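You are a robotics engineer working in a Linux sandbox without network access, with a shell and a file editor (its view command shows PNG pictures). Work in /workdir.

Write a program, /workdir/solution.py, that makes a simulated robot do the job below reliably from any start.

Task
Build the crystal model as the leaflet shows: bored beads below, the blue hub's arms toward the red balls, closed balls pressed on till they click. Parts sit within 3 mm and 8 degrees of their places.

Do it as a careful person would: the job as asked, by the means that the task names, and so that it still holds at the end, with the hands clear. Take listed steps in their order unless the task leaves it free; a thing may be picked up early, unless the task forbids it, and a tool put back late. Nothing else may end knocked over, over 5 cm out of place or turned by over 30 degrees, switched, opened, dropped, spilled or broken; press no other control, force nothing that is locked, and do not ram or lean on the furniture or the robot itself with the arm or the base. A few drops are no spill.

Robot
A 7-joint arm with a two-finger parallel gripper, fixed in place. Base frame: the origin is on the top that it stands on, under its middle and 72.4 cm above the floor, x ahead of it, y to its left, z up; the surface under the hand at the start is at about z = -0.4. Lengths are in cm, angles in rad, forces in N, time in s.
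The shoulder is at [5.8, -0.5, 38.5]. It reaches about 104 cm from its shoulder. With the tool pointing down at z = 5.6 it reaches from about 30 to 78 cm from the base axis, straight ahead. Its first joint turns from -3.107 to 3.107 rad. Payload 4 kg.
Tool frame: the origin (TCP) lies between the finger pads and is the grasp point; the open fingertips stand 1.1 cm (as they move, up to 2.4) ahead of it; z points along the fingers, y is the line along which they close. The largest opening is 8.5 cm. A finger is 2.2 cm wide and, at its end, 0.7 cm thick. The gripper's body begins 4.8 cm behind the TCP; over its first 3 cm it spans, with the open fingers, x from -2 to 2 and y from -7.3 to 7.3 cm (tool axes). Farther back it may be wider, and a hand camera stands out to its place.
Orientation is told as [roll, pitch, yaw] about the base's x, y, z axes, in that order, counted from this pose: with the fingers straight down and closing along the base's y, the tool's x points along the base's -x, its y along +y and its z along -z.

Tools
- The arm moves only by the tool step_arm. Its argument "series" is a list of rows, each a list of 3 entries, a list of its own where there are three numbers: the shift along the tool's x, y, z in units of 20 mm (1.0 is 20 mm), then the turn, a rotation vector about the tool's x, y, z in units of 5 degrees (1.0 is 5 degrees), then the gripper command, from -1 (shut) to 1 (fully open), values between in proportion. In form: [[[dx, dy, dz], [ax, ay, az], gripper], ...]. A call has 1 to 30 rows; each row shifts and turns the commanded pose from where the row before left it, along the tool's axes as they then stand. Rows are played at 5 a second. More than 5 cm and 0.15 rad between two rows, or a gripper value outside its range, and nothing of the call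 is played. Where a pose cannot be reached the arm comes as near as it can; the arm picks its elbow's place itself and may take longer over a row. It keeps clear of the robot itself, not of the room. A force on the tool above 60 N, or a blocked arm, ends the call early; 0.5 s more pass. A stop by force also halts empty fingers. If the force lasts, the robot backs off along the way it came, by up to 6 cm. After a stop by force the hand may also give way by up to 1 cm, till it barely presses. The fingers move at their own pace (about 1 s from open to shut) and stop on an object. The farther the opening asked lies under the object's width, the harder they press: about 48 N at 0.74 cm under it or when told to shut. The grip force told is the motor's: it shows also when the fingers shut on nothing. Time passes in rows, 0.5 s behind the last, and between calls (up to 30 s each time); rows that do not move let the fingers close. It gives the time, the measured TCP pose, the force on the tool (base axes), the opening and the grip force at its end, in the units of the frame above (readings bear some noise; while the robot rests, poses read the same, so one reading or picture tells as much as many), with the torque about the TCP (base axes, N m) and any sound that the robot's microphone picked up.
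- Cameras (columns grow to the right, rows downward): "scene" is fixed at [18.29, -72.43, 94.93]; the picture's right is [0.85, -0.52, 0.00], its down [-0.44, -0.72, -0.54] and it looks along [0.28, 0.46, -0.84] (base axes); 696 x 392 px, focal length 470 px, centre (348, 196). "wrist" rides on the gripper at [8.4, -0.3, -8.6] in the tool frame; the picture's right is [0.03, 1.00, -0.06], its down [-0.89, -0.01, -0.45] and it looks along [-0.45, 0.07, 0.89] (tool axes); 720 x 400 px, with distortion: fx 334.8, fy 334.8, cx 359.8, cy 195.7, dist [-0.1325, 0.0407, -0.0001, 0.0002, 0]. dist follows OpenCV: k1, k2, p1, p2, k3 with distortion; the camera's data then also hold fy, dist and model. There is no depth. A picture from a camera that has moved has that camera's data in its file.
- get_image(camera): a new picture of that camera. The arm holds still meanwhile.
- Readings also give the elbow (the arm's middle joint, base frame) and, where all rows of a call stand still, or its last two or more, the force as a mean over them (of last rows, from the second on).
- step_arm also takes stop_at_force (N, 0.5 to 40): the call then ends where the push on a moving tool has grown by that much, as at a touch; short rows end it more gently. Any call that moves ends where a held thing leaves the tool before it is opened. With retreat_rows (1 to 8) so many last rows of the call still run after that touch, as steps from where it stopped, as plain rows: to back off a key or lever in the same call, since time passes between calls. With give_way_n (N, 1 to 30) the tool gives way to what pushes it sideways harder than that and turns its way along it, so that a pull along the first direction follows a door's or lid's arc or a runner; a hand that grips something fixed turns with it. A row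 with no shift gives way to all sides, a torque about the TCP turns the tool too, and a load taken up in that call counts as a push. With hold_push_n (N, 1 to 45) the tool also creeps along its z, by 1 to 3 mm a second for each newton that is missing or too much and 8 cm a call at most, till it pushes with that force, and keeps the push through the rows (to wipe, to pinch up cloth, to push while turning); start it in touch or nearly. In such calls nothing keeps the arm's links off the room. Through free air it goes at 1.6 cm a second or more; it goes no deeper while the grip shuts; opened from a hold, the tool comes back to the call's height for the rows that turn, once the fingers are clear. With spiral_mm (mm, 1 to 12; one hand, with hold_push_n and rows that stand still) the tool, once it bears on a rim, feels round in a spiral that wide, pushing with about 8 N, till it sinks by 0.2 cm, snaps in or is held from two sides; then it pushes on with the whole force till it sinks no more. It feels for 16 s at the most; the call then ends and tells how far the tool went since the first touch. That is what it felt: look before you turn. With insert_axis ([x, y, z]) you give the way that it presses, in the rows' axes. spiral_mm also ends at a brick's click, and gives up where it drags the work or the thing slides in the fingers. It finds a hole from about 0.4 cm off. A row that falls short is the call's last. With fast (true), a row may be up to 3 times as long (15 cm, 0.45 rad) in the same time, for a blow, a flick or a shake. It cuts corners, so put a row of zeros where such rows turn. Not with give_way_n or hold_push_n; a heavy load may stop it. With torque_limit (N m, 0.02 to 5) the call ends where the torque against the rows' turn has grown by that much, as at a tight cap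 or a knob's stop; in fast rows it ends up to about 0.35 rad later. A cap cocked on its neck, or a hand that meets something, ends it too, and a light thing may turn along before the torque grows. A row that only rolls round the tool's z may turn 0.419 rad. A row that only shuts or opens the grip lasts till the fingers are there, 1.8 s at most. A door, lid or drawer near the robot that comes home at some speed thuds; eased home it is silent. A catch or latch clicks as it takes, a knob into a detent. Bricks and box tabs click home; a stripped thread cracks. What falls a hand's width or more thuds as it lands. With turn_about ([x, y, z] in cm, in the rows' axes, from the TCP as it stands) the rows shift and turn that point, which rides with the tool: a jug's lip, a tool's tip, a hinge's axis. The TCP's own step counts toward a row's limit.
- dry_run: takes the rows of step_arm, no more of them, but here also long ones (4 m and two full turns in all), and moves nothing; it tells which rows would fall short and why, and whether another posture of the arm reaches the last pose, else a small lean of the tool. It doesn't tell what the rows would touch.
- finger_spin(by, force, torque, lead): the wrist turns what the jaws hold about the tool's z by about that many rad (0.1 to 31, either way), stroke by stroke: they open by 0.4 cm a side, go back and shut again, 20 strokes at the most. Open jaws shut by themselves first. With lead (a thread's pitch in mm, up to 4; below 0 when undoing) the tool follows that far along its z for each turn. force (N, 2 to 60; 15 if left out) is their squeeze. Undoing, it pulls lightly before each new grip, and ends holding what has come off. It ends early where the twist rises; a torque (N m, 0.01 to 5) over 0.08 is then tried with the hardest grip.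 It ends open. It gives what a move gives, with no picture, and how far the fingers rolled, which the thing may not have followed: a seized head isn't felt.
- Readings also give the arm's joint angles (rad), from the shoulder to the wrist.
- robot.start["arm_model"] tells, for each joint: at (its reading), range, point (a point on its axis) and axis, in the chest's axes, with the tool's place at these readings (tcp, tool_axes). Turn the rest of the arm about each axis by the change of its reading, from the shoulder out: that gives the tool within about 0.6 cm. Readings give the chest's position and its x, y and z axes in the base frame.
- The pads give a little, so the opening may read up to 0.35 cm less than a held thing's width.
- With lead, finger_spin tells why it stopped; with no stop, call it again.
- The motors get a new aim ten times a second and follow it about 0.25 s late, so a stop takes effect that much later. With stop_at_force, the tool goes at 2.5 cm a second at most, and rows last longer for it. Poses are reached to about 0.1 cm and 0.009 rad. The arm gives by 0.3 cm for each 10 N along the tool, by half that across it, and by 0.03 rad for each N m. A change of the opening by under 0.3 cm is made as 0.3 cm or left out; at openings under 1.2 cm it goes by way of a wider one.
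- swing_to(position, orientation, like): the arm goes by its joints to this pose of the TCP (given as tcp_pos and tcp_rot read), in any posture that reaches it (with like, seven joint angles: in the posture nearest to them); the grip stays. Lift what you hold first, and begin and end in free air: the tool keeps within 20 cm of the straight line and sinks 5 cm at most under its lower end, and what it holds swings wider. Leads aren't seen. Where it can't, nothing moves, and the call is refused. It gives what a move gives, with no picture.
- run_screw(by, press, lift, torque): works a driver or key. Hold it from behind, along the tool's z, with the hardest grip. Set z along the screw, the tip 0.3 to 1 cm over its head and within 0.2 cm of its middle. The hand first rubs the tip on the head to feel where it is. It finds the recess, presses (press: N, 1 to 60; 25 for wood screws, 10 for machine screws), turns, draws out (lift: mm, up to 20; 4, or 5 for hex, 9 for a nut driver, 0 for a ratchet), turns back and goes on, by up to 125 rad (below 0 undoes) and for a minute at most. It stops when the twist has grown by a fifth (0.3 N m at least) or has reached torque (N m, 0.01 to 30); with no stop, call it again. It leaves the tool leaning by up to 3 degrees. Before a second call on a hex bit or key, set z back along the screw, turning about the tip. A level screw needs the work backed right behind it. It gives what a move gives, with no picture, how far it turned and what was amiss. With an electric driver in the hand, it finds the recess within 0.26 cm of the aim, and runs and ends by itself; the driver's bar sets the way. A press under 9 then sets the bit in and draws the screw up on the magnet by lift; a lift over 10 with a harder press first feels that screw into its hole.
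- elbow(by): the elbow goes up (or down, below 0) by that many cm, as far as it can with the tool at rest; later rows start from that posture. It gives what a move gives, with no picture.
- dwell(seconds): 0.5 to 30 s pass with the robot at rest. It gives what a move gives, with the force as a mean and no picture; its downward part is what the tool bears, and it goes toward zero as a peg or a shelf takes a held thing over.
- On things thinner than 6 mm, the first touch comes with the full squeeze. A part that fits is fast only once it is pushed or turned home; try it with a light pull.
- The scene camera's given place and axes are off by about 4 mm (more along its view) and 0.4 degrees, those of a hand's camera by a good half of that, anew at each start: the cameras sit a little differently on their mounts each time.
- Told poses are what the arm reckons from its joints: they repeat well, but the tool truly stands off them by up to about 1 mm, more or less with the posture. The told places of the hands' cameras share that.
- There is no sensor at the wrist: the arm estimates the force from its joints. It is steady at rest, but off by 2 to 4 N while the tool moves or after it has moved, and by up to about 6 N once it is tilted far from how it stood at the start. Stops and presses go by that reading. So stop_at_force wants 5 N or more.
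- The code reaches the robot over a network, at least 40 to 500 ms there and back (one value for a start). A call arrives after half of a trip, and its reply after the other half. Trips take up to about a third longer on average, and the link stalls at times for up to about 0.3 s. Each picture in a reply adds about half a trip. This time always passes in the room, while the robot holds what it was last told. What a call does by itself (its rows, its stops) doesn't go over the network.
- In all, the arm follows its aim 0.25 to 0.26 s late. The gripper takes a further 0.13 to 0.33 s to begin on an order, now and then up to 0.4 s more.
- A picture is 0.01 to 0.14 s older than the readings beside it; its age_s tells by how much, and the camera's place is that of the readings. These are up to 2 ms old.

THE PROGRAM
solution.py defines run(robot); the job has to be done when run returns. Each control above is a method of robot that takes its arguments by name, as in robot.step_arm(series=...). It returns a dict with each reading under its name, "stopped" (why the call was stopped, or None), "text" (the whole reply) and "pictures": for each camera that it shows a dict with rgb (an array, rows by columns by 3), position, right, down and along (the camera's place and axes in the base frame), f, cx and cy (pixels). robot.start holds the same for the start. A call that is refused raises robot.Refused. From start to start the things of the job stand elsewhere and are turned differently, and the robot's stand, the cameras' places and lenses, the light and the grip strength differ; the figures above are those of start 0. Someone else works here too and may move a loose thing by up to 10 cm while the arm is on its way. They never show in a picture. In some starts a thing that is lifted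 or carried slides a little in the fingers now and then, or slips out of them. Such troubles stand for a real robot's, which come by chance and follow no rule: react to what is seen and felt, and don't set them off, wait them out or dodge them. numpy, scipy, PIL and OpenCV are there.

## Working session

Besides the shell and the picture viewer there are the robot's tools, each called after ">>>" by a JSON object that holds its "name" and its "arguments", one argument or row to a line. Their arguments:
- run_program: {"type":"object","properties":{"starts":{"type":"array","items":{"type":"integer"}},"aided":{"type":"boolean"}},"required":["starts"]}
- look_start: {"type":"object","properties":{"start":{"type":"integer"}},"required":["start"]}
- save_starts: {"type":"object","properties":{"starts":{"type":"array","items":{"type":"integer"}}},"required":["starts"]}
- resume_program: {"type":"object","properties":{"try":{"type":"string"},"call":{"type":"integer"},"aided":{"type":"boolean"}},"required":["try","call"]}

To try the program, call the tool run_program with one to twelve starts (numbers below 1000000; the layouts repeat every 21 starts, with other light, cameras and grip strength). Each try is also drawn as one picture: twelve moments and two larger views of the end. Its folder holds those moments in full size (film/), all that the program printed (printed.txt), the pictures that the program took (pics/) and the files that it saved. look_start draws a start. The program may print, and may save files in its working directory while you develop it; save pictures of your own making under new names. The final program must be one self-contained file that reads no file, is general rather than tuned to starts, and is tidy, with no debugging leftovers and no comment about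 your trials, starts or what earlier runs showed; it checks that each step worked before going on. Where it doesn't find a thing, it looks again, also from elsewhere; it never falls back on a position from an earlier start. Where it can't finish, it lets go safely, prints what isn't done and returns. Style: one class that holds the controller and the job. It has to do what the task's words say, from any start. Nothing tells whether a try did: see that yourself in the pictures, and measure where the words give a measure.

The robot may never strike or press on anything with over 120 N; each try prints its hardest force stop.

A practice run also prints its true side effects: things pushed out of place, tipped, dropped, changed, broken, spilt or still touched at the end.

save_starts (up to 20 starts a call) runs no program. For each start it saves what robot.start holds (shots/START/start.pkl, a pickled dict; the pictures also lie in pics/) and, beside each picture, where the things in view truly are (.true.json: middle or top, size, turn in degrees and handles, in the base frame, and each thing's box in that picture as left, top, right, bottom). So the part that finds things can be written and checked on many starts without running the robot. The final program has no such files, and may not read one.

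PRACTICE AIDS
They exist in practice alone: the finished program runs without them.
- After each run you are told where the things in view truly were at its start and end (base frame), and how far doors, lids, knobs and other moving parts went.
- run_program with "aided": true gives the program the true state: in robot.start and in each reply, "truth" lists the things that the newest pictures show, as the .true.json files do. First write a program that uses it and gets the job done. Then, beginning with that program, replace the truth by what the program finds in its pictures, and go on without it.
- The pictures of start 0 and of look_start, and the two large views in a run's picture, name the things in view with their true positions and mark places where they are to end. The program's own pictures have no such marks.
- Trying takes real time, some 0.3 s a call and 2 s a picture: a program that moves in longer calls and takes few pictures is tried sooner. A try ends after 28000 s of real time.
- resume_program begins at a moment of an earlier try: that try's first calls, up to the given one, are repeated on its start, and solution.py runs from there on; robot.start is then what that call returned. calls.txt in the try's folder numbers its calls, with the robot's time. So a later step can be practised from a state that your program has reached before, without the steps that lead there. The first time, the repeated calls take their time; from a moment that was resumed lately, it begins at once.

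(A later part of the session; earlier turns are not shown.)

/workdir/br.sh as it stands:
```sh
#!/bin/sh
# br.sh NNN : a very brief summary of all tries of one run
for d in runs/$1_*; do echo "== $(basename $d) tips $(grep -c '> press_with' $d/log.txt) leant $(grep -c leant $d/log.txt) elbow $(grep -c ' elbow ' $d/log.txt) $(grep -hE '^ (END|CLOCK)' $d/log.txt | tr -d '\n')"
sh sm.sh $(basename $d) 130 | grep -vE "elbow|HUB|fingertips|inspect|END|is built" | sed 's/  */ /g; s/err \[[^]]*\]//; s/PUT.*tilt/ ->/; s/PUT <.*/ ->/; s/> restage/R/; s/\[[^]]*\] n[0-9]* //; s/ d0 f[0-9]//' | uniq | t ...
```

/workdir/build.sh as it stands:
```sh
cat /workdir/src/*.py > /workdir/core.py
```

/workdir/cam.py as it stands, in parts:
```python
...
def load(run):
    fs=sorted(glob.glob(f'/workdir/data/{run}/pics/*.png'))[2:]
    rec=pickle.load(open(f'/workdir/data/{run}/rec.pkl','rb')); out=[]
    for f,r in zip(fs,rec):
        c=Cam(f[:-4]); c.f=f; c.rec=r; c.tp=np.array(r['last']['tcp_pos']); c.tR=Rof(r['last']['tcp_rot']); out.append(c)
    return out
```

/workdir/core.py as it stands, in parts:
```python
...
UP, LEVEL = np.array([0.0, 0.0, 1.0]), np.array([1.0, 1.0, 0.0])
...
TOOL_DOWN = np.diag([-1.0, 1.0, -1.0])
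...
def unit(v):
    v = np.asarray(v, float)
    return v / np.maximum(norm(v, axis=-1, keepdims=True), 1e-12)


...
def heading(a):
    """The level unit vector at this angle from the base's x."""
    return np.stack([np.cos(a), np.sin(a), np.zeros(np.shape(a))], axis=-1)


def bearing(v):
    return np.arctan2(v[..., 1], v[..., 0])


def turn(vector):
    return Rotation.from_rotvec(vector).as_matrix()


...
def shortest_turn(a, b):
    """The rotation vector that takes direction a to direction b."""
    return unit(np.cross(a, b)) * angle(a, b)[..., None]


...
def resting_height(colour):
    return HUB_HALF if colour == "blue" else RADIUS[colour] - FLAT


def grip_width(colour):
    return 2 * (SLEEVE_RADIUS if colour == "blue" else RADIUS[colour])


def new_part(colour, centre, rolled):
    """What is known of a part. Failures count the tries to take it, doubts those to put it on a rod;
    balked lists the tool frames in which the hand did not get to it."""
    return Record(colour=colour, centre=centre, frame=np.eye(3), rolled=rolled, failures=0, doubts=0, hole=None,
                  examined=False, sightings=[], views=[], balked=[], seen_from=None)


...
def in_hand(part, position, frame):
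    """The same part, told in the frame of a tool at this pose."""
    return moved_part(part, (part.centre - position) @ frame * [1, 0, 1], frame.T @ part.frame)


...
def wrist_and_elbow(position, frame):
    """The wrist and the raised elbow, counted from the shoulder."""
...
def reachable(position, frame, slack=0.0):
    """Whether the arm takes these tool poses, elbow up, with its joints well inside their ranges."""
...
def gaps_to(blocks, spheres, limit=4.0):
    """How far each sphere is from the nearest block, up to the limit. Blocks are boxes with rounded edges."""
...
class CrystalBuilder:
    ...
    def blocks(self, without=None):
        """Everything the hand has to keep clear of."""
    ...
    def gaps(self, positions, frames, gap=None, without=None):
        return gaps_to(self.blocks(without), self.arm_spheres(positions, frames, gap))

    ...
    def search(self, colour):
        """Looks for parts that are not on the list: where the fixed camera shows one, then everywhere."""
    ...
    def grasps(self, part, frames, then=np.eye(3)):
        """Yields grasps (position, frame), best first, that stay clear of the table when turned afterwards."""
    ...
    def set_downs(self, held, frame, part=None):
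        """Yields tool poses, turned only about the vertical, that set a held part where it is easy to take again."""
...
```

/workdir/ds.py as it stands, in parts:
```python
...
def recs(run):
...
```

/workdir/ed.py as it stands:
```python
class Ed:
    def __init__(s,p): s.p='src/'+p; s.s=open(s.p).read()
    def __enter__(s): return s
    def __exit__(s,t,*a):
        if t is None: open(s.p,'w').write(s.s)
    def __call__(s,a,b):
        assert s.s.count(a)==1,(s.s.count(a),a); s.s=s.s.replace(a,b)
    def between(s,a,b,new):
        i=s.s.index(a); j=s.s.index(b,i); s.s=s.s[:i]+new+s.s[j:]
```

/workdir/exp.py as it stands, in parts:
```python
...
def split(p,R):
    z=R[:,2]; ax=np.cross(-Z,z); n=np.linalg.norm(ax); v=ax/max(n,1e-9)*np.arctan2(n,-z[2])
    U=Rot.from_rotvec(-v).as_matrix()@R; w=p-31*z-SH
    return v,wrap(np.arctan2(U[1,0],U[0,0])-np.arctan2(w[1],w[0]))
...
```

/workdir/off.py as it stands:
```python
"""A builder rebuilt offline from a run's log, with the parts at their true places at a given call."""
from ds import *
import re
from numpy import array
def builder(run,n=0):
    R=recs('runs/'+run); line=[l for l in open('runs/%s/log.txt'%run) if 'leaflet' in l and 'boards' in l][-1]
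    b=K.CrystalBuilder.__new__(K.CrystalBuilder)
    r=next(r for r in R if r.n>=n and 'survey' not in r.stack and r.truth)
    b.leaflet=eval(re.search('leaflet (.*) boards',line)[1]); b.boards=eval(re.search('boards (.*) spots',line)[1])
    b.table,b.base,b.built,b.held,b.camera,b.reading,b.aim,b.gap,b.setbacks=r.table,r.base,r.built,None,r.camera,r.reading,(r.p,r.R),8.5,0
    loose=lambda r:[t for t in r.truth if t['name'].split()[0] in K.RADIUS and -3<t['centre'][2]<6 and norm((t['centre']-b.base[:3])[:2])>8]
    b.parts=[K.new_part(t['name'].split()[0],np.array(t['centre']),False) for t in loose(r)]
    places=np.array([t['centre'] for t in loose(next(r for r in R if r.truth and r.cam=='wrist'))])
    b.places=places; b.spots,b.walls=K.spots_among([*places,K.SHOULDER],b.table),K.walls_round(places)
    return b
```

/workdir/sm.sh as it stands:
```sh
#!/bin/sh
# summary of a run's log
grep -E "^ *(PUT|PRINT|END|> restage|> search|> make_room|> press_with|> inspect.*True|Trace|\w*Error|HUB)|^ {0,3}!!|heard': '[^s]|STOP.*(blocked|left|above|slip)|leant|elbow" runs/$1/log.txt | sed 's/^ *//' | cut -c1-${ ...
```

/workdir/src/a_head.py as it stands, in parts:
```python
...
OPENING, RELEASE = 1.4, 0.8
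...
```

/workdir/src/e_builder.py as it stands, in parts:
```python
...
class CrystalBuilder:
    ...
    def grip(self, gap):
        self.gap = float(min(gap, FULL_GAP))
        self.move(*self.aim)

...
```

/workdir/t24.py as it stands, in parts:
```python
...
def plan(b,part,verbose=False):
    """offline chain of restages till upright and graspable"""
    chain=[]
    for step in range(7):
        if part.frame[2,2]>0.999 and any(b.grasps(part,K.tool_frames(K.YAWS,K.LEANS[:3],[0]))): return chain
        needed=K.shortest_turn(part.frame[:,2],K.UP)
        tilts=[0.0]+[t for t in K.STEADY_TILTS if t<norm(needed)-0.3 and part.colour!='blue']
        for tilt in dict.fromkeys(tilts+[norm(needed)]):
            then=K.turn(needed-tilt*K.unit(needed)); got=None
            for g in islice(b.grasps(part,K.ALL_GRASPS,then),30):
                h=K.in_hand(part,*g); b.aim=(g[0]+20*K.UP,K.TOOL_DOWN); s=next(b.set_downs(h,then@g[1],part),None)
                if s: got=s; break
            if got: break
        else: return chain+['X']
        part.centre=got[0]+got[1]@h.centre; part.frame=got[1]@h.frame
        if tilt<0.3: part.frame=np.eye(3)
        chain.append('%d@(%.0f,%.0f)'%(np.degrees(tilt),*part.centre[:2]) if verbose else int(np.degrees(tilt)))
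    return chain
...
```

```bash
cd /workdir && nproc && cat > t25.py <<'E'
import os; os.environ['OMP_NUM_THREADS']=os.environ['OPENBLAS_NUM_THREADS']='1'
from t24 import *
from multiprocessing import Pool
def job(run):
    b=builder(run,0); rng=np.random.default_rng(1); out=[]; orig=list(b.parts)
    while len(out)<16:
        k=rng.integers(len(orig)); src=orig[k]
        p=K.new_part(src.colour,src.centre,True); b.parts=[o for o in orig if o is not src]
        bl=[x for x in b.blocks() if x[2][0]<150]
        h=K.resting_height(p.colour) if p.colour!='blue' else 2.35; R=K.RADIUS[p.colour] if p.colour!='blue' else 3.0
        d=K.heading(rng.uniform(0,6.3)); L=rng.exponential(12) if p.colour!='blue' else 4
        def at(s):
            c=(src.centre+d*s)*K.LEVEL+(b.table+h)*K.UP
            on=any((np.abs((c-x[:3])@K.turn(x[3]*K.UP))[:2]<K.BOARD_HALF).all() for x in b.boards)
            return c+on*1.2*K.UP
        ok=[s for s in np.arange(0,L,0.1) if K.gaps_to(bl,np.r_[at(s),R][None])[0]>-0.13]
        if not ok: continue
        p.centre=at(ok[-1])
        if p.centre@b.walls[-1][0]<min(b.places@b.walls[-1][0])-4: continue
        tilt=61 if p.colour=='blue' else rng.choice([0,60,78,90,102,124,146])
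        p.frame=K.turn(rng.uniform(0,6.3)*K.UP)@K.turn([0,np.radians(tilt),0])@K.turn(np.pi/4*K.UP); p.sightings=[1,2]
        b.parts.append(p); t=time.process_time(); c=p.centre; gs=[K.gaps_to([x],np.r_[c,R][None],limit=15.)[0] for x in bl]; j=int(np.argmin(gs))
        top=p.frame[:,2]; ch=plan(b,p); out.append((run,p.colour,c,tilt,ch,time.process_time()-t,gs[j],bl[j][2],min(gs[:9]),norm((c-K.SHOULDER)[:2]),norm((c-b.base[:3])[:2])))
    return out
if __name__=='__main__':
    runs=[d.split('/')[1] for d in sorted(glob.glob('runs/033_*'))]
    with Pool(os.cpu_count()) as P: res=sum(P.map(job,runs),[])
    import collections
    print(len(res),collections.Counter('X' if 'X' in r[4] else len(r[4]) for r in res),'cpu max %.1f'%max(r[5] for r in res))
    for r in res:
        if 'X' in r[4] or len(r[4])>3: print(r[0][-3:],r[1],r[2].round(0),r[3],r[4],'t%.0f gap %.1f to'%(r[5],r[6]),r[7].round(0),'stand %.0f r %.0f base %.0f'%r[8:])
E
time python3 t25.py
```

```text
2
192 Counter({1: 74, 'X': 44, 2: 39, 0: 24, 3: 11}) cpu max 9.1
502 green [ 61. -13.   1.] 78 ['X'] t3 gap -0.1 to [9. 9. 1.] stand 15 r 57 base 14
502 green [47.  3.  1.] 90 ['X'] t4 gap 0.2 to [23. 15.  9.] stand 15 r 41 base 11
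502 red [ 65. -11.   2.] 78 ['X'] t3 gap -0.1 to [13.  8.  1.] stand 15 r 60 base 17
503 green [65.  0.  1.] 78 ['X'] t2 gap 0.8 to [23. 15.  9.] stand 15 r 59 base 33
503 green [ 60. -19.   2.] 90 ['X'] t3 gap -0.1 to [13.  8.  1.] stand 15 r 57 base 19
503 red [ 51. -23.   0.] 0 ['X'] t2 gap -0.1 to [9. 9. 1.] stand 15 r 51 base 10
503 green [ 24. -19.   2.] 102 ['X'] t4 gap -0.1 to [13.  8.  1.] stand 12 r 26 base 17
503 red [ 65. -27.   0.] 146 ['X'] t4 gap 0.6 to [0. 0. 0.] stand 15 r 65 base 24
503 red [ 57. -25.   0.] 146 ['X'] t3 gap -0.1 to [13.  8.  1.] stand 15 r 57 base 16
504 red [ 28. -28.   2.] 78 ['X'] t4 gap -0.1 to [13.  8.  1.] stand 15 r 36 base 21
504 green [ 30. -36.   1.] 102 ['X'] t8 gap -0.1 to [0. 0. 0.] stand 15 r 44 base 19
504 red [ 74. -22.   2.] 60 ['X'] t5 gap -0.1 to [13.  8.  1.] stand 15 r 72 base 27
504 red [ 68. -37.   1.] 146 ['X'] t4 gap -0.1 to [13.  8.  1.] stand 15 r 72 base 20
505 green [  7. -17.   2.] 90 ['X'] t4 gap -0.1 to [13.  8.  1.] stand 3 r 17 base 32
505 green [ 19. -31.   1.] 78 ['X'] t3 gap 0.0 to [13.  8.  1.] stand 15 r 34 base 18
505 red [ 80. -46.   1.] 90 ['X'] t1 gap 6.1 to [0. 0. 0.] stand 15 r 87 base 46
505 red [ 80. -35.   1.] 90 ['X'] t2 gap 3.4 to [13.  8.  1.] stand 15 r 82 base 44
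506 green [ 68. -49.   2.] 90 ['X'] t4 gap -0.1 to [13.  8.  1.] stand 15 r 79 base 40
506 green [-11. -13.   1.] 124 ['X'] t7 gap 3.2 to [10. 18.  2.] stand 3 r 21 base 46
507 green [13.  2.  1.] 78 ['X'] t2 gap -0.1 to [11.  3.  4.] stand -0 r 7 base 30
507 green [31. 19.  1.] 124 ['X'] t7 gap -0.1 to [9. 9. 1.] stand 15 r 31 base 10
507 green [32.  7.  3.] 90 ['X'] t3 gap -0.1 to [13.  8.  1.] stand 15 r 27 base 22
507 red [28. 56.  2.] 124 ['X'] t6 gap -0.1 to [13.  8.  1.] stand 15 r 60 base 27
507 red [39.  5.  1.] 90 ['X'] t3 gap 1.2 to [13.  8.  1.] stand 15 r 33 base 27
507 green [26. -7.  3.] 124 ['X'] t6 gap -0.1 to [13.  8.  1.] stand 11 r 21 base 35
507 green [35. 10.  3.] 146 ['X'] t2 gap -0.1 to [13.  8.  1.] stand 15 r 31 base 20
508 green [77.  2.  1.] 90 ['X'] t3 gap 0.3 to [13.  8.  1.] stand 15 r 71 base 26
508 red [ 75. -11.   2.] 78 ['X'] t3 gap -0.1 to [13.  8.  1.] stand 15 r 70 base 17
508 red [99. -8.  1.] 60 ['X'] t1 gap 1.6 to [13.  8.  1.] stand 15 r 93 base 41
509 green [ 78. -36.   2.] 90 ['X'] t1 gap -0.1 to [13.  8.  1.] stand 15 r 80 base 35
509 green [ 69. -24.   2.] 78 ['X'] t2 gap -0.1 to [13.  8.  1.] stand 15 r 68 base 24
509 red [ 61. -27.   2.] 78 ['X'] t2 gap -0.1 to [13.  8.  1.] stand 15 r 61 base 16
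509 green [33. -3.  1.] 124 ['X'] t4 gap -0.1 to [25. 15.  9.] stand 15 r 28 base 24
510 green [ 53. -24.   1.] 78 ['X'] t4 gap -0.1 to [9. 9. 1.] stand 15 r 53 base 11
510 green [ 78. -23.   1.] 90 ['X'] t3 gap 0.1 to [13.  8.  1.] stand 15 r 75 base 30
510 red [34. -9.  0.] 78 ['X'] t3 gap 0.5 to [13.  8.  1.] stand 15 r 30 base 15
510 green [ 78. -19.   2.] 102 ['X'] t5 gap -0.1 to [13.  8.  1.] stand 15 r 74 base 30
511 green [  8. -10.   1.] 78 ['X'] t1 gap -0.1 to [11.  3.  4.] stand -0 r 10 base 31
511 green [ 13. -13.   3.] 0 ['X'] t2 gap -0.1 to [13.  8.  1.] stand 1 r 15 base 27
512 green [57. 34.  1.] 78 ['X'] t4 gap -0.1 to [25. 15.  9.] stand 15 r 61 base 44
513 red [ 60. -45.   1.] 78 ['X'] t4 gap 0.5 to [13.  8.  1.] stand 15 r 70 base 21
513 green [ 69. -31.   2.] 124 ['X'] t9 gap -0.1 to [13.  8.  1.] stand 15 r 70 base 21
513 red [ 85. -47.   1.] 124 ['X'] t2 gap 1.5 to [13.  8.  1.] stand 15 r 92 base 42
513 green [ 29. -24.   2.] 90 ['X'] t3 gap -0.1 to [13.  8.  1.] stand 15 r 33 base 20
real	2m6.581s
user	3m42.725s
sys	0m10.638s
```

```bash
cd /workdir && cat > e1.py <<'E'
from ed import Ed
with Ed('e_builder.py') as r:
    r('''        again = turn(shortest_turn(frames[..., 2], -UP - 0.9 * frames @ held.frame[:, 2] * LEVEL)) @ frames
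''','''        tops = frames @ held.frame[:, 2] * LEVEL
        again = turn(0.7 * np.cross(UP, tops)) @ turn(bearing(tops)[:, None] * UP) @ TOOL_DOWN
''')
E
PYTHONPATH=. python3 e1.py && sh build.sh && time python3 t25.py
```

```text
192 Counter({2: 79, 1: 73, 0: 24, 3: 10, 'X': 5, 7: 1}) cpu max 2.5
503 green [ 60. -19.   2.] 90 [89, 89, 90, 89, 89, 89, 89] t2 gap -0.1 to [13.  8.  1.] stand 15 r 57 base 19
503 red [ 51. -23.   0.] 0 ['X'] t2 gap -0.1 to [9. 9. 1.] stand 15 r 51 base 10
507 green [35. 10.  3.] 146 ['X'] t2 gap -0.1 to [13.  8.  1.] stand 15 r 31 base 20
511 green [  8. -10.   1.] 78 ['X'] t1 gap -0.1 to [11.  3.  4.] stand -0 r 10 base 31
511 green [ 13. -13.   3.] 0 ['X'] t2 gap -0.1 to [13.  8.  1.] stand 1 r 15 base 27
513 green [ 29. -24.   2.] 90 ['X'] t3 gap -0.1 to [13.  8.  1.] stand 15 r 33 base 20
real	1m1.368s
user	1m44.789s
sys	0m9.944s
```

```bash
cd /workdir && sed -i 's/top=p.frame\[:,2\]; ch=plan(b,p);/import copy; snap=copy.deepcopy(b); ch=plan(b,p); ("X" in ch or len(ch)>3) and pickle.dump(snap,open("v\/case_%s_%d.pkl"%(run[-3:],len(out)),"wb"));/' t25.py && python3 - <<'E'
from t25 import *
for r in ('033_start503','033_start507','033_start513'): job(r)
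for f in sorted(glob.glob('v/case_*.pkl')):
    b=pickle.load(open(f,'rb')); p=b.parts[-1]; c=p.centre
    near=[(round(float(K.gaps_to([x],np.r_[c,K.RADIUS[p.colour]][None],limit=9.)[0]),1),(x[0]-c).round(1).tolist(),x[2].round(1).tolist(),round(float(x[3]),1)) for x in b.blocks(p) if x[2][0]<150]
    print(f,p.colour,c,'top',p.frame[:,2]); [print('   ',n) for n in sorted(near)[:4]]
    print(plan(b,p,True), 'base',b.base,len(b.spots))
E
```

```text
v/case_503_2.pkl green [ 59.59 -18.86   1.84] top [-0.97 -0.25  0.  ]
    (-0.0, [1.4, -1.5, -1.2], [0.0, 0.0, 1.6], 0.3)
    (0.0, [9.7, 3.4, -2.2], [12.8, 7.8, 0.6], -0.1)
    (3.6, [0.3, 5.7, -1.2], [0.0, 0.0, 1.6], 0.4)
    (4.3, [1.7, -7.1, -1.3], [0.0, 0.0, 0.0], 1.5)
['89@(40,-5)', '89@(40,-5)', '90@(40,-5)', '89@(40,-5)', '89@(40,-5)', '89@(40,-5)', '89@(40,-5)'] base [ 41.01 -23.15  -0.94   0.14] 335
v/case_503_4.pkl red [ 51.17 -23.49   0.44] top [0. 0. 1.]
    (-0.1, [-10.2, 0.3, -0.5], [8.6, 8.6, 0.9], 0.0)
    (0.4, [1.3, 3.4, 0.3], [0.0, 0.0, 0.0], 1.7)
    (3.5, [-5.2, 1.0, 3.2], [0.0, 0.0, 4.6], 0.3)
    (4.2, [-4.5, -3.9, 5.7], [0.0, 0.0, 7.1], 0.3)
['X'] base [ 41.01 -23.15  -0.94   0.14] 335
v/case_507_15.pkl green [35.12 10.12  2.66] top [-0.29 -0.48 -0.83]
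    (0.0, [-7.1, -7.6, -2.2], [12.8, 7.8, 0.6], -0.1)
    (-0.0, [1.3, 2.9, -0.2], [0.0, 0.0, 0.0], 1.5)
    (0.2, [-2.2, 0.8, -1.2], [0.0, 0.0, 1.6], 0.4)
    (3.5, [3.8, -5.3, -1.5], [0.0, 0.0, 0.0], 1.5)
['X'] base [26.51 28.69 -0.12  0.22] 324
v/case_513_15.pkl green [ 29.17 -23.78   1.99] top [-0.63 -0.77  0.  ]
    (-0.1, [2.6, -1.6, -0.2], [0.0, 0.0, 0.0], 1.5)
    (0.0, [-8.5, 0.4, -2.2], [12.8, 7.8, 0.6], -0.1)
    (-0.0, [1.1, 1.7, -1.2], [0.0, 0.0, 1.6], 0.3)
    (3.2, [-0.7, -5.3, -1.2], [0.0, 0.0, 1.6], 0.4)
['X'] base [ 49.15 -27.06  -0.79   1.15] 342
```

```bash
cd /workdir && python3 - <<'E'
from t25 import *
b=pickle.load(open('v/case_503_2.pkl','rb')); p=b.parts[-1]
plan(b,p); top=p.frame[:,2]; print(p.centre,top,b.leaflet,b.walls[-1])
again=K.turn(0.7*np.cross(K.UP,top*K.LEVEL))@K.turn(K.bearing(top)*K.UP)@K.TOOL_DOWN
pos=p.centre-1.5*again[:,2]+.2*K.UP
print(K.reachable(pos,again),K.reachable(pos,again,-0.1),b.gaps(pos,again,4.8,p).min())
needed=K.shortest_turn(top,K.UP)
for t in (0,.2): print(len(list(islice(b.grasps(p,K.ALL_GRASPS,K.turn(needed-t*K.unit(needed))),30))))
g=next(b.grasps(p,K.ALL_GRASPS)); h=K.in_hand(p,*g)
print([((s[0]+s[1]@h.centre).round(0)[:2].tolist(),int(np.degrees(K.bearing(s[1]@h.frame[:,2])))) for s in islice(b.set_downs(h,g[1],p),8)])
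E
```

```text
[40.   -5.    0.64] [-0.83 -0.56  0.  ] (array([47.61,  5.06, -0.91,  6.18]), np.float64(23.113287159454664)) (array([-0.2 ,  0.98,  0.  ]), 22)
False False 0.7021878674057004
0
0
[([40.0, -5.0], -145), ([40.0, -5.0], -165), ([40.0, -5.0], -125), ([40.0, -5.0], 174), ([40.0, -5.0], 154), ([40.0, -5.0], 134), ([42.0, -5.0], 174), ([42.0, -5.0], 154)]
```

```bash
cd /workdir && python3 - <<'E'
from t25 import *
import sys
b=pickle.load(open('v/case_503_2.pkl','rb')); p=b.parts[-1]
plan(b,p); g=next(b.grasps(p,K.ALL_GRASPS)); h=K.in_hand(p,*g); print(h.centre,g[1][:,2])
gen=b.set_downs(h,g[1],p); s=next(gen); L=gen.gi_frame.f_locals
c=L['costs']; ok=K.reachable(L['middles']-L['again']@h.centre,L['again'],-0.1); k=L['k']
print(len(c),np.isfinite(c).sum(),(ok&np.isfinite(c)).sum(),c[k],ok[k],np.sort(c)[[0,50,160,320]])
idx=np.flatnonzero(ok&np.isfinite(c)); G=L['hand_room'](idx); good=G.min(axis=1)>0.5; print(good.sum(),np.sort(c[idx[good]])[:5])
crowd=lambda gaps:0.02*np.exp(-2*np.maximum(gaps,0)).sum(axis=1)-np.minimum(gaps.min(axis=1),1)
print(crowd(G[good])[:5],crowd(L['hand_room'](np.array([k]))))
print(L['again'][k],L['tops'][k],K.wrist_and_elbow(L['middles'][k],L['again'][k]))
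E
```

```text
[0.   0.   1.15] [ 0.  0. -1.]
1008 248 24 -0.21426476863959187 False [-1.77 -0.07  0.43   inf]
0 []
[] [-0.77]
[[ 0.63  0.56  0.53]
 [ 0.43 -0.83  0.36]
 [ 0.64 -0.   -0.76]] [-0.83 -0.56  0.  ] (array([ 17.49, -16.24, -14.15]), array([ 29.41, -27.31,  12.71]))
```

```bash
cd /workdir && cat > e1.py <<'E'
from ed import Ed
with Ed('a_head.py') as r:
    r('STEADY_TILTS = [0.2, 1.28, 1.8]  # Set down at other tilts, a ball is apt to roll.','STEADY_TILTS = [0.2, 1.28, 1.14, 1.8]  # Best first; set down at other tilts, a ball is apt to roll.')
with Ed('e_builder.py') as r:
    r('turn(0.7 * np.cross(UP, tops))','turn(0.6 * np.cross(UP, tops))')
    r('''        self.parts, self.built, self.held, self.spots = [], [], None, None
''','''        self.parts, self.built, self.held, self.spots, self.used_spots = [], [], None, None, []
''')
    r('''        costs += 2 * ~reachable(middles - again @ held.centre, again, slack=-0.1)
''','''        costs += 2 * ~reachable(middles - again @ held.centre, again, slack=-0.1)
        costs += 0.3 * sum(norm(middles - used, axis=1) < 6 for used in self.used_spots)
''')
    r('''frame @ held.frame))
        self.grip(grip_width(held.colour) + OPENING)
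''','''frame @ held.frame))
        self.used_spots.append(self.parts[-1].centre)
        self.grip(grip_width(held.colour) + OPENING)
''')
    r('''        self.built.append((colour, rod, height))
''','''        self.built.append((colour, rod, height))
        self.used_spots.clear()
''')
E
PYTHONPATH=. python3 e1.py && sh build.sh && sed -i 's/^    chain=\[\]/    chain=[]; b.used_spots=[]/; s/^        if tilt<0.3: part.frame/        b.used_spots.append(part.centre)\n        if tilt<0.3: part.frame/' t24.py && sed -i 's/default_rng(1)/default_rng(int(run[-3:]))/; s/len(out)<16/len(out)<30/' t25.py && rm v/case_* && time python3 t25.py
```

```text
360 Counter({2: 168, 1: 121, 0: 31, 'X': 21, 3: 19}) cpu max 9.5
502 green [24. 27.  1.] 78 ['X'] t2 gap -0.1 to [ 50. 200. 100.] stand 12 r 33 base 43
502 red [76. -0.  2.] 124 ['X'] t7 gap -0.1 to [13.  8.  1.] stand 15 r 70 base 29
502 red [75. -6.  2.] 146 ['X'] t4 gap -0.1 to [13.  8.  1.] stand 15 r 69 base 26
503 red [ 65. -25.   0.] 78 ['X'] t2 gap -0.1 to [13.  8.  1.] stand 15 r 64 base 24
504 red [ 98. -19.   1.] 0 ['X'] t0 gap 3.3 to [0. 0. 0.] stand 15 r 93 base 50
504 red [27.  5.  1.] 60 ['X'] t1 gap 3.5 to [25. 15.  9.] stand 13 r 22 base 42
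505 red [ 96. -39.   1.] 102 ['X'] t0 gap -0.1 to [ 50. 200. 100.] stand 15 r 98 base 60
505 green [31.  1.  1.] 78 ['X'] t1 gap 0.8 to [22. 15.  9.] stand 15 r 25 base 30
506 green [ 84. -58.   1.] 78 ['X'] t0 gap -0.0 to [ 50. 200. 100.] stand 15 r 97 base 59
507 red [38. 27.  1.] 60 ['X'] t1 gap 0.3 to [9. 9. 1.] stand 15 r 41 base 11
507 red [40. 52.  1.] 0 ['X'] t9 gap -0.1 to [0. 0. 0.] stand 15 r 62 base 27
507 green [11.  6.  1.] 90 ['X'] t1 gap -0.1 to [11.  3.  4.] stand -0 r 8 base 27
508 green [10. -9.  1.] 124 ['X'] t3 gap -0.1 to [11.  3.  4.] stand -0 r 10 base 50
508 green [108.  -1.   1.] 90 ['X'] t0 gap 5.4 to [ 50. 200. 100.] stand 15 r 102 base 52
509 red [ 36. -18.   1.] 60 ['X'] t2 gap -0.1 to [9. 9. 1.] stand 15 r 36 base 11
510 green [73. 37.  1.] 60 ['X'] t1 gap -0.1 to [ 50. 200. 100.] stand 15 r 76 base 57
511 green [  6. -11.   1.] 78 ['X'] t2 gap -0.1 to [11.  3.  4.] stand -0 r 11 base 33
511 green [16.  5.  1.] 90 ['X'] t2 gap -0.1 to [24. 15.  9.] stand 3 r 11 base 26
511 red [13.  3.  1.] 102 ['X'] t2 gap 0.5 to [11.  3.  4.] stand 0 r 8 base 27
512 red [29. 51.  1.] 146 ['X'] t3 gap 0.1 to [ 50. 200. 100.] stand 15 r 55 base 60
513 green [-13.  -8.   1.] 124 ['X'] t3 gap -0.1 to [ 50. 200. 100.] stand 2 r 21 base 65
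real	2m32.275s
user	4m15.067s
sys	0m17.186s
```

>>> {"name": "run_program", "arguments": {
  "starts": [509,506,514,515,516,517,518,519],
  "aided": true
}}

```text
start 509: the program ran to its end; ended at 757 s after 624 calls; force stops 0; side effects: none; picture: runs/034_start509/film.png
truly, at the start (base frame, cm): crystal model base middle [45.7, -23.4, 6.8], turned -9.0 degrees; green bead middle [35.2, -12.1, 1.1], turned 151.0 degrees; green bead middle [12.7, -31.3, 1.1], turned 107.0 degrees; green bead middle [31.4, -33.5, 1.1], turned -20.0 degrees; green bead middle [88.4, -33.5, 1.1], turned -13.0 degrees; red bead middle [29.1, -11.2, 0.9], turned -27.0 degrees; blue hub middle [85.3, -23.5, 3.2], turned -25.0 degrees; green ball middle [29.2, -22.9, 2.4], turned -168.0 degrees; green ball middle [77.3, -35.5, 2.4], turned -53.0 degrees; green ball middle [57.5, -38.4, 1.2], turned -41.0 degrees; green ball middle [47.8, -39.1, 1.2], turned -170.0 degrees; red ball middle [23.4, -22.2, 2.2], turned -74.0 degrees; red ball middle [4.6, -28.3, 1.0], turned 81.0 degrees; red ball middle [60.4, -25.0, 2.2], turned 168.0 degrees; red ball middle [66.4, -17.8, 1.0], turned -65.0 degrees; red ball middle [25.7, -16.3, 2.2], turned 5.0 degrees
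truly, at the end (base frame, cm): crystal model base middle [45.6, -23.2, 6.8], turned -8.0 degrees; green bead middle [51.2, -18.9, 4.0], turned -14.0 degrees; green bead middle [40.0, -27.5, 4.0], turned 153.0 degrees; green bead middle [41.3, -17.5, 4.0], turned 3.0 degrees; green bead middle [49.9, -28.8, 4.0], turned 91.0 degrees; red bead middle [45.6, -23.2, 4.0], turned -59.0 degrees; blue hub middle [45.6, -23.2, 8.9], turned -7.0 degrees; green ball middle [40.0, -27.5, 14.0], turned -159.0 degrees; green ball middle [51.2, -18.9, 14.0], turned -54.0 degrees; green ball middle [49.9, -28.8, 14.0], turned -37.0 degrees; green ball middle [41.3, -17.6, 14.0], turned -153.0 degrees; red ball middle [50.5, -23.8, 9.0], turned -55.0 degrees; red ball middle [45.6, -23.2, 14.0], turned 144.0 degrees; red ball middle [46.2, -18.2, 9.0], turned 115.0 degrees; red ball middle [40.6, -22.5, 9.0], turned -166.0 degrees; red ball middle [44.9, -28.1, 9.0], turned 164.0 degrees
The model is built.

start 506: the program ran to its end; ended at 1161 s after 830 calls; force stops 0; side effects: none; picture: runs/034_start506/film.png
truly, at the start (base frame, cm): crystal model base middle [31.6, -31.1, 6.6], turned -21.0 degrees; green bead middle [-8.8, -23.4, 1.0], turned 77.0 degrees; green bead middle [15.8, -17.4, 1.0], turned -45.0 degrees; green bead middle [26.4, -43.8, 1.0], turned -124.0 degrees; green bead middle [68.8, -51.8, 1.0], turned -130.0 degrees; red bead middle [1.0, -26.1, 2.0], turned -70.0 degrees; blue hub middle [48.6, -49.9, 3.0], turned 87.0 degrees; green ball middle [12.1, -41.7, 1.0], turned -148.0 degrees; green ball middle [-8.2, -35.3, 1.0], turned -48.0 degrees; green ball middle [70.3, -31.1, 1.0], turned -79.0 degrees; green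 ball middle [59.0, -50.3, 1.0], turned -30.0 degrees; red ball middle [14.5, -33.3, 2.0], turned 76.0 degrees; red ball middle [-1.0, -38.6, 0.8], turned 166.0 degrees; red ball middle [42.9, -30.4, 0.8], turned -117.0 degrees; red ball middle [62.0, -38.7, 2.0], turned 73.0 degrees; red ball middle [58.4, -34.7, 2.0], turned 68.0 degrees
truly, at the end (base frame, cm): crystal model base middle [31.6, -31.1, 6.6], turned -21.0 degrees; green bead middle [25.2, -34.0, 3.8], turned 102.0 degrees; green bead middle [34.5, -37.5, 3.8], turned -61.0 degrees; green bead middle [28.7, -24.7, 3.8], turned -115.0 degrees; green bead middle [38.1, -28.2, 3.8], turned -56.0 degrees; red bead middle [31.6, -31.0, 3.8], turned 7.0 degrees; blue hub middle [31.6, -31.0, 8.7], turned 68.0 degrees; green ball middle [28.7, -24.6, 13.9], turned -116.0 degrees; green ball middle [38.1, -28.2, 13.9], turned 23.0 degrees; green ball middle [34.5, -37.5, 13.9], turned -105.0 degrees; green ball middle [25.2, -34.0, 13.9], turned -44.0 degrees; red ball middle [33.4, -26.4, 8.9], turned 105.0 degrees; red ball middle [31.6, -31.1, 13.9], turned -129.0 degrees; red ball middle [36.3, -32.8, 8.9], turned -153.0 degrees; red ball middle [29.8, -35.7, 8.9], turned 69.0 degrees; red ball middle [26.9, -29.3, 8.9], turned 42.0 degrees
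The model is built.

start 514: the program ran to its end; ended at 808 s after 618 calls; force stops 0; side effects: none; picture: runs/034_start514/film.png
truly, at the start (base frame, cm): crystal model base middle [42.6, -36.3, 6.4], turned 158.0 degrees; green bead middle [1.4, -34.5, 0.8], turned 177.0 degrees; green bead middle [9.8, -39.4, 0.8], turned -13.0 degrees; green bead middle [35.7, -18.4, 0.8], turned 35.0 degrees; green bead middle [60.5, -48.3, 0.8], turned 108.0 degrees; red bead middle [20.8, -38.4, 0.6], turned -143.0 degrees; blue hub middle [77.2, -46.5, 4.0], turned 77.0 degrees; green ball middle [22.3, -21.4, 2.1], turned 83.0 degrees; green ball middle [22.9, -15.8, 0.9], turned -124.0 degrees; green ball middle [58.4, -42.0, 2.1], turned 177.0 degrees; green ball middle [58.7, -33.0, 2.1], turned -69.0 degrees; red ball middle [-0.3, -27.5, 0.6], turned 118.0 degrees; red ball middle [13.5, -31.8, 1.8], turned -101.0 degrees; red ball middle [84.9, -44.8, 0.6], turned 116.0 degrees; red ball middle [72.3, -49.8, 0.6], turned -122.0 degrees; red ball middle [69.1, -27.6, 0.6], turned -49.0 degrees
truly, at the end (base frame, cm): crystal model base middle [42.5, -36.4, 6.4], turned 158.0 degrees; green bead middle [49.1, -33.6, 3.6], turned -122.0 degrees; green bead middle [45.3, -42.8, 3.6], turned 14.0 degrees; green bead middle [39.8, -29.9, 3.6], turned 24.0 degrees; green bead middle [36.0, -39.1, 3.6], turned 115.0 degrees; red bead middle [42.5, -36.3, 3.6], turned -111.0 degrees; blue hub middle [42.5, -36.4, 8.6], turned 158.0 degrees; green ball middle [45.3, -42.9, 13.7], turned 95.0 degrees; green ball middle [49.0, -33.6, 13.7], turned -113.0 degrees; green ball middle [36.0, -39.1, 13.7], turned 165.0 degrees; green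 ball middle [39.8, -29.8, 13.7], turned -79.0 degrees; red ball middle [40.6, -41.0, 8.7], turned 141.0 degrees; red ball middle [37.9, -34.5, 8.7], turned 25.0 degrees; red ball middle [42.5, -36.4, 13.7], turned -168.0 degrees; red ball middle [47.1, -38.2, 8.7], turned -11.0 degrees; red ball middle [44.4, -31.7, 8.7], turned -42.0 degrees
The model is built.

start 515: the program ran to its end; ended at 849 s after 720 calls; force stops 0; side effects: none; picture: runs/034_start515/film.png
truly, at the start (base frame, cm): crystal model base middle [44.6, -22.6, 7.1], turned 13.0 degrees; green bead middle [20.0, -40.0, 1.5], turned -58.0 degrees; green bead middle [2.9, -33.6, 1.5], turned -91.0 degrees; green bead middle [35.0, -27.5, 1.5], turned 81.0 degrees; green bead middle [86.6, -26.2, 1.5], turned -111.0 degrees; red bead middle [19.9, -14.5, 1.3], turned -164.0 degrees; blue hub middle [64.8, -36.7, 3.5], turned 134.0 degrees; green ball middle [18.6, -31.0, 2.8], turned 151.0 degrees; green ball middle [12.9, -37.9, 1.6], turned -63.0 degrees; green ball middle [66.2, -10.9, 1.6], turned -11.0 degrees; green ball middle [79.4, -9.8, 1.6], turned -76.0 degrees; red ball middle [37.0, -11.9, 1.3], turned 87.0 degrees; red ball middle [34.3, -34.2, 1.3], turned 11.0 degrees; red ball middle [75.5, -32.6, 1.3], turned 12.0 degrees; red ball middle [18.9, -24.9, 2.5], turned 40.0 degrees; red ball middle [65.3, -18.3, 2.5], turned 37.0 degrees
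truly, at the end (base frame, cm): crystal model base middle [44.6, -22.6, 7.1], turned 13.0 degrees; green bead middle [48.3, -16.6, 4.3], turned 6.0 degrees; green bead middle [40.9, -28.6, 4.3], turned 5.0 degrees; green bead middle [50.6, -26.3, 4.3], turned 172.0 degrees; green bead middle [38.6, -18.9, 4.3], turned -47.0 degrees; red bead middle [44.6, -22.5, 4.3], turned -130.0 degrees; blue hub middle [44.6, -22.6, 9.3], turned 103.0 degrees; green ball middle [38.6, -18.9, 14.4], turned -169.0 degrees; green ball middle [40.9, -28.6, 14.4], turned -22.0 degrees; green ball middle [48.3, -16.6, 14.4], turned -22.0 degrees; green ball middle [50.6, -26.3, 14.4], turned -100.0 degrees; red ball middle [43.5, -17.7, 9.4], turned 86.0 degrees; red ball middle [49.5, -21.4, 9.4], turned -96.0 degrees; red ball middle [44.6, -22.6, 14.4], turned 129.0 degrees; red ball middle [45.8, -27.5, 9.4], turned 128.0 degrees; red ball middle [39.8, -23.7, 9.4], turned 35.0 degrees
The model is built.

start 516: the program ran to its end; ended at 906 s after 571 calls; force stops 0; side effects: none; picture: runs/034_start516/film.png
truly, at the start (base frame, cm): crystal model base middle [38.5, 14.2, 6.9], turned -139.0 degrees; green bead middle [23.6, -5.8, 2.4], turned -101.0 degrees; green bead middle [39.5, -8.2, 1.2], turned -106.0 degrees; green bead middle [22.2, -24.3, 1.2], turned 80.0 degrees; green bead middle [54.6, 31.2, 1.2], turned -30.0 degrees; red bead middle [17.9, 5.4, 1.0], turned -126.0 degrees; blue hub middle [61.1, 35.4, 3.3], turned -48.0 degrees; green ball middle [49.4, 20.1, 2.5], turned -132.0 degrees; green ball middle [29.7, -18.0, 1.3], turned 59.0 degrees; green ball middle [68.6, 14.0, 1.3], turned -84.0 degrees; green ball middle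 [30.9, -6.8, 2.5], turned 76.0 degrees; red ball middle [8.8, -22.6, 1.1], turned -156.0 degrees; red ball middle [32.6, 1.1, 1.1], turned 171.0 degrees; red ball middle [57.1, 27.5, 2.3], turned -109.0 degrees; red ball middle [18.0, -14.2, 2.3], turned 118.0 degrees; red ball middle [56.5, 4.7, 1.1], turned -149.0 degrees
truly, at the end (base frame, cm): crystal model base middle [38.5, 14.2, 6.9], turned -139.0 degrees; green bead middle [38.0, 7.2, 4.1], turned -76.0 degrees; green bead middle [38.9, 21.3, 4.1], turned -61.0 degrees; green bead middle [45.6, 13.7, 4.1], turned 167.0 degrees; green bead middle [31.4, 14.7, 4.1], turned -11.0 degrees; red bead middle [38.5, 14.3, 4.1], turned 125.0 degrees; blue hub middle [38.5, 14.2, 9.0], turned -48.0 degrees; green ball middle [38.9, 21.3, 14.1], turned -122.0 degrees; green ball middle [45.6, 13.8, 14.1], turned 116.0 degrees; green ball middle [38.1, 7.2, 14.1], turned -85.0 degrees; green ball middle [31.4, 14.7, 14.1], turned 120.0 degrees; red ball middle [41.8, 10.5, 9.1], turned 21.0 degrees; red ball middle [42.3, 17.5, 9.1], turned -177.0 degrees; red ball middle [34.8, 10.9, 9.1], turned -91.0 degrees; red ball middle [38.5, 14.2, 14.1], turned 158.0 degrees; red ball middle [35.2, 18.0, 9.1], turned -54.0 degrees
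The model is built.

start 517: the program ran to its end; ended at 876 s after 670 calls; force stops 0; side effects: none; picture: runs/034_start517/film.png
truly, at the start (base frame, cm): crystal model base middle [52.8, -17.0, 7.0], turned -52.0 degrees; green bead middle [41.1, -0.5, 1.3], turned -90.0 degrees; green bead middle [15.4, -30.9, 1.3], turned 25.0 degrees; green bead middle [48.0, -4.4, 1.3], turned 114.0 degrees; green bead middle [67.9, -3.0, 2.5], turned 105.0 degrees; red bead middle [35.8, -3.6, 1.1], turned 90.0 degrees; blue hub middle [82.1, -2.2, 4.6], turned 62.0 degrees; green ball middle [30.6, -29.1, 1.4], turned -78.0 degrees; green ball middle [36.5, -24.2, 1.4], turned 133.0 degrees; green ball middle [77.9, 6.2, 2.6], turned 114.0 degrees; green ball middle [81.9, -16.7, 1.4], turned -116.0 degrees; red ball middle [10.0, -26.4, 1.2], turned 180.0 degrees; red ball middle [57.0, 2.6, 1.2], turned 33.0 degrees; red ball middle [73.6, -16.7, 1.2], turned 131.0 degrees; red ball middle [67.7, -17.5, 1.2], turned 178.0 degrees; red ball middle [66.6, 4.1, 2.4], turned 75.0 degrees
truly, at the end (base frame, cm): crystal model base middle [52.6, -17.0, 7.0], turned -53.0 degrees; green bead middle [45.6, -16.0, 4.2], turned -106.0 degrees; green bead middle [59.5, -18.0, 4.2], turned 87.0 degrees; green bead middle [53.6, -10.0, 4.2], turned 75.0 degrees; green bead middle [51.5, -24.0, 4.2], turned 90.0 degrees; red bead middle [52.6, -17.0, 4.2], turned 69.0 degrees; blue hub middle [52.6, -17.0, 9.1], turned 39.0 degrees; green ball middle [45.6, -16.0, 14.2], turned -53.0 degrees; green ball middle [53.6, -10.0, 14.2], turned 160.0 degrees; green ball middle [59.6, -18.0, 14.2], turned 88.0 degrees; green ball middle [51.5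, -24.0, 14.2], turned -137.0 degrees; red ball middle [55.5, -21.0, 9.2], turned -129.0 degrees; red ball middle [56.6, -14.0, 9.2], turned 39.0 degrees; red ball middle [49.6, -13.0, 9.2], turned 123.0 degrees; red ball middle [52.6, -17.0, 14.2], turned 116.0 degrees; red ball middle [48.5, -20.0, 9.2], turned 112.0 degrees
The model is built.

start 518: the program ran to its end; ended at 1072 s after 682 calls; force stops 0; side effects: none; picture: runs/034_start518/film.png
truly, at the start (base frame, cm): crystal model base middle [53.0, 6.9, 7.0], turned 41.0 degrees; green bead middle [53.4, -8.8, 1.4], turned 45.0 degrees; green bead middle [32.5, -10.5, 2.6], turned 87.0 degrees; green bead middle [44.2, -13.5, 1.4], turned 169.0 degrees; green bead middle [80.0, 28.6, 2.6], turned -109.0 degrees; red bead middle [41.8, 16.1, 1.2], turned -76.0 degrees; blue hub middle [60.1, 27.5, 2.1], turned -9.0 degrees; green ball middle [37.3, 4.6, 2.7], turned 137.0 degrees; green ball middle [39.0, -17.9, 1.5], turned 125.0 degrees; green ball middle [71.4, 30.1, 2.7], turned -6.0 degrees; green ball middle [81.9, 39.3, 1.5], turned -111.0 degrees; red ball middle [30.3, 6.9, 1.3], turned -141.0 degrees; red ball middle [32.3, -15.1, 2.5], turned 6.0 degrees; red ball middle [91.6, 22.3, 1.3], turned -144.0 degrees; red ball middle [62.9, 16.9, 2.5], turned 155.0 degrees; red ball middle [74.9, 12.4, 1.3], turned -109.0 degrees
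truly, at the end (base frame, cm): crystal model base middle [53.0, 6.9, 7.0], turned 41.0 degrees; green bead middle [53.5, 14.0, 4.2], turned 95.0 degrees; green bead middle [52.5, -0.1, 4.2], turned 108.0 degrees; green bead middle [46.0, 7.4, 4.2], turned -156.0 degrees; green bead middle [60.1, 6.4, 4.2], turned -134.0 degrees; red bead middle [53.0, 7.0, 4.2], turned -90.0 degrees; blue hub middle [53.0, 6.9, 9.2], turned 41.0 degrees; green ball middle [53.5, 14.0, 14.3], turned 145.0 degrees; green ball middle [45.9, 7.4, 14.3], turned 163.0 degrees; green ball middle [52.5, -0.1, 14.3], turned -31.0 degrees; green ball middle [60.1, 6.4, 14.3], turned -10.0 degrees; red ball middle [49.2, 3.7, 9.3], turned -147.0 degrees; red ball middle [56.3, 3.2, 9.3], turned 92.0 degrees; red ball middle [53.0, 6.9, 14.3], turned -42.0 degrees; red ball middle [56.8, 10.2, 9.3], turned -155.0 degrees; red ball middle [49.7, 10.7, 9.3], turned -92.0 degrees
The model is built.

start 519: the program ran to its end; ended at 758 s after 640 calls; force stops 0; side effects: none; picture: runs/034_start519/film.png
truly, at the start (base frame, cm): crystal model base middle [55.1, -21.5, 6.8], turned -73.0 degrees; green bead middle [35.9, -15.8, 2.4], turned 24.0 degrees; green bead middle [42.3, -21.2, 1.2], turned 178.0 degrees; green bead middle [34.2, -9.4, 1.2], turned -43.0 degrees; green bead middle [89.6, -21.7, 1.2], turned 119.0 degrees; red bead middle [24.5, -9.6, 0.9], turned 14.0 degrees; blue hub middle [95.8, -11.1, 3.2], turned 6.0 degrees; green ball middle [16.6, -34.0, 1.2], turned -79.0 degrees; green ball middle [42.5, -26.6, 1.2], turned 1.0 degrees; green ball middle [66.3, -3.1, 1.2], turned -122.0 degrees; green ball middle [72.2, -13.5, 2.4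], turned 65.0 degrees; red ball middle [25.5, -32.7, 1.0], turned -133.0 degrees; red ball middle [59.5, -5.5, 1.0], turned 50.0 degrees; red ball middle [54.1, -7.7, 1.0], turned -122.0 degrees; red ball middle [75.2, -2.6, 1.0], turned 8.0 degrees; red ball middle [21.0, -20.7, 2.2], turned -149.0 degrees
truly, at the end (base frame, cm): crystal model base middle [55.0, -21.5, 6.8], turned -73.0 degrees; green bead middle [58.3, -15.2, 4.0], turned 29.0 degrees; green bead middle [61.3, -24.8, 4.0], turned -94.0 degrees; green bead middle [48.8, -18.2, 4.0], turned -46.0 degrees; green bead middle [51.6, -27.7, 4.0], turned -177.0 degrees; red bead middle [55.0, -21.5, 4.0], turned 15.0 degrees; blue hub middle [55.0, -21.5, 8.9], turned 108.0 degrees; green ball middle [61.2, -24.8, 14.1], turned -29.0 degrees; green ball middle [58.4, -15.3, 14.1], turned 19.0 degrees; green ball middle [51.7, -27.7, 14.1], turned -151.0 degrees; green ball middle [48.8, -18.1, 14.1], turned 61.0 degrees; red ball middle [56.4, -26.3, 9.1], turned 6.0 degrees; red ball middle [53.6, -16.7, 9.1], turned 151.0 degrees; red ball middle [59.8, -20.1, 9.1], turned -125.0 degrees; red ball middle [50.2, -22.9, 9.1], turned -50.0 degrees; red ball middle [55.0, -21.5, 14.1], turned -115.0 degrees
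The model is built.
```

```bash
cd /workdir; sed -i "s/| uniq | tr/| sed 's\/^#.*held thing.*\/\/' | uniq | tr/" br.sh; sh br.sh 034 500
```

```text
== 034_start506 tips 4 leant 0 elbow 21  CLOCK 1160.5 END built 15 cpu 42
!! a part is not where it was;R <green hole 3>; -> 0;!! a red ball does not go on its rod; -> 61;R <red hole 53>; -> 124;R <red hole 54>; -> 71;R <red hole 104>; -> 0;R <red hole 112>; -> 0;

== 034_start509 tips 1 leant 0 elbow 25  CLOCK 756.6 END built 15 cpu 29
!! a part is not where it was;R <green hole 4>; -> 0;R <green hole 23>; -> 0;R <blue hole None>; -> 0;

== 034_start514 tips 3 leant 0 elbow 12  CLOCK 807.7 END built 15 cpu 29
R <blue hole None>; -> 0;R <red hole None>; -> 0;R <red hole None>; -> 0;

== 034_start515 tips 1 leant 0 elbow 28  CLOCK 848.7 END built 15 cpu 35
R <green hole 2>; -> 0;!! the fingers missed the part;!! a part is not where it was;R <green hole 103>; -> 72;R <green hole 68>; -> 0;R <green hole 67>; -> 0;R <red hole None>; -> 0;

== 034_start516 tips 2 leant 0 elbow 13  CLOCK 905.3 END built 15 cpu 32
R <red hole 5>; -> 0;R <red hole None>; -> 0;

== 034_start517 tips 2 leant 0 elbow 17  CLOCK 875.9 END built 15 cpu 33
!! a red ball does not go on its rod; -> 71;R <red hole 104>; -> 0;

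== 034_start518 tips 0 leant 0 elbow 28  CLOCK 1071.5 END built 15 cpu 36
R <blue hole None>; -> 0;R <red hole None>;!! the fingers missed the part;R <red hole None>;!! a part is not where it was;R <red hole None>; -> 0;R <green hole None>; -> 0;

== 034_start519 tips 2 leant 0 elbow 25  CLOCK 757.6 END built 15 cpu 32
;!! a part slipped out of the fingers;R <green hole 2>; -> 0;R <green hole 67>; -> 0;R <blue hole None>; -> 0;
```

```bash
cd /workdir && cat > t26.py <<'E'
from ds import *
import re,sys
for run in sys.argv[1:]:
    R=[r for r in recs('runs/'+run) if r.truth]; L=open('runs/%s/log.txt'%run).read().split('\n'); n=0
    for i,l in enumerate(L):
        m=re.match(r' *#(\d+)',l)
        if m: n=int(m[1])
        if 'fingers missed' in l and 'missed' not in L[i-1]:
            for x in L[i-6:i-2]: print(re.sub(' +',' ',x.replace(',',''))[:110])
            p=np.array(eval(re.search(r'\[.*?\]',L[i-3])[0]))
            for r in [r for r in R if r.n<n][-1:]+[r for r in R if r.n>n][:2]:
                print('  ',r.n,[(t['name'],t['centre'],t['tilt'],t['yaw']) for t in r.truth if norm(p-t['centre'])<12 and 'base' not in t['name']])
E
python3 t26.py 033_start506 034_start515 034_start518
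```

```text
 #232 t358 1 [14.46 -33.35 9.08] [0.002 0.0 1.173] F [0.3 -0.8 -0.3] g 4.43 0.1 q 
 #233 t361 2 [14.47 -33.36 4.02] [0.002 0.0 1.173] F [0.9 -0.7 1.9] g 4.43 0.2 q 
 #234 t362 1 [14.46 -33.31 3.02] [0.002 0.0 1.173] F [-1.3 -0.4 2.2] g 4.43 0.0 q 
 #235 t364 1 [14.46 -33.32 3.06] [0.002 0.0 1.173] F [-1.3 -0.4 2.2] g 0.0 37.1 q 
   231 [('green bead', [25.2, -33.9, 3.8], 0, -37.0), ('green ball', [12.1, -41.7, 1.0], 0, -148.0), ('red ball', [14.5, -33.3, 2.0], 0, 76.0)]
   243 [('green bead', [25.2, -33.9, 3.8], 0, -37.0), ('green ball', [12.1, -41.7, 1.0], 0, -148.0), ('red ball', [11.2, -25.6, 2.0], 0, 66.0)]
   255 [('green bead', [25.2, -33.9, 3.8], 0, -37.0), ('green ball', [12.1, -41.7, 1.0], 0, -148.0), ('red ball', [11.2, -25.6, 2.0], 0, 66.0)]
 #136 t180 1 [2.99 -33.7 8.74] [0.002 0.0 1.44] F [-1.0 0.1 0.6] g 4.81 0.0 q 
 #137 t182 3 [2.94 -33.63 3.76] [0.002 0.0 1.438] F [0.0 0.3 1.4] g 4.81 0.0 q 
 #138 t183 1 [2.95 -33.61 2.72] [0.002 0.0 1.438] F [-0.8 -0.2 1.2] g 4.81 0.1 q 
 #139 t185 1 [2.93 -33.6 2.71] [0.002 0.0 1.438] F [-0.8 -0.2 1.2] g 0.0 27.2 q 
   135 [('green bead', [2.9, -33.6, 1.5], 0, -91.0), ('green ball', [12.9, -37.9, 1.6], 0, -63.0)]
   144 [('green bead', [1.4, -26.2, 1.5], 72, -122.0), ('green ball', [12.9, -37.9, 1.6], 0, -63.0)]
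   152 [('green bead', [1.4, -26.2, 1.5], 72, -122.0), ('green ball', [12.9, -37.9, 1.6], 0, -63.0)]
 #387 t610 1 [88.33 21.38 7.83] [0.0 0.557 -2.876] F [-1.2 -0.8 -0.2] g 4.4 0.1 q 
 #388 t613 2 [90.92 21.98 3.64] [0.0 0.557 -2.876] F [-1.0 2.0 1.5] g 4.4 0.0 q 
 #389 t614 1 [90.92 22.05 2.62] [0.002 0.557 -2.876] F [1.4 2.5 0.9] g 4.4 0.1 q 
 #390 t616 1 [90.93 22.06 2.65] [0.0 0.557 -2.876] F [1.2 2.7 0.7] g 0.0 28.5 q 
   386 [('red ball', [91.6, 22.3, 1.3], 0, -144.0)]
   395 [('red ball', [97.2, 24.4, 1.3], 0, -142.0)]
   399 [('red ball', [97.2, 24.4, 1.3], 0, -142.0)]
```

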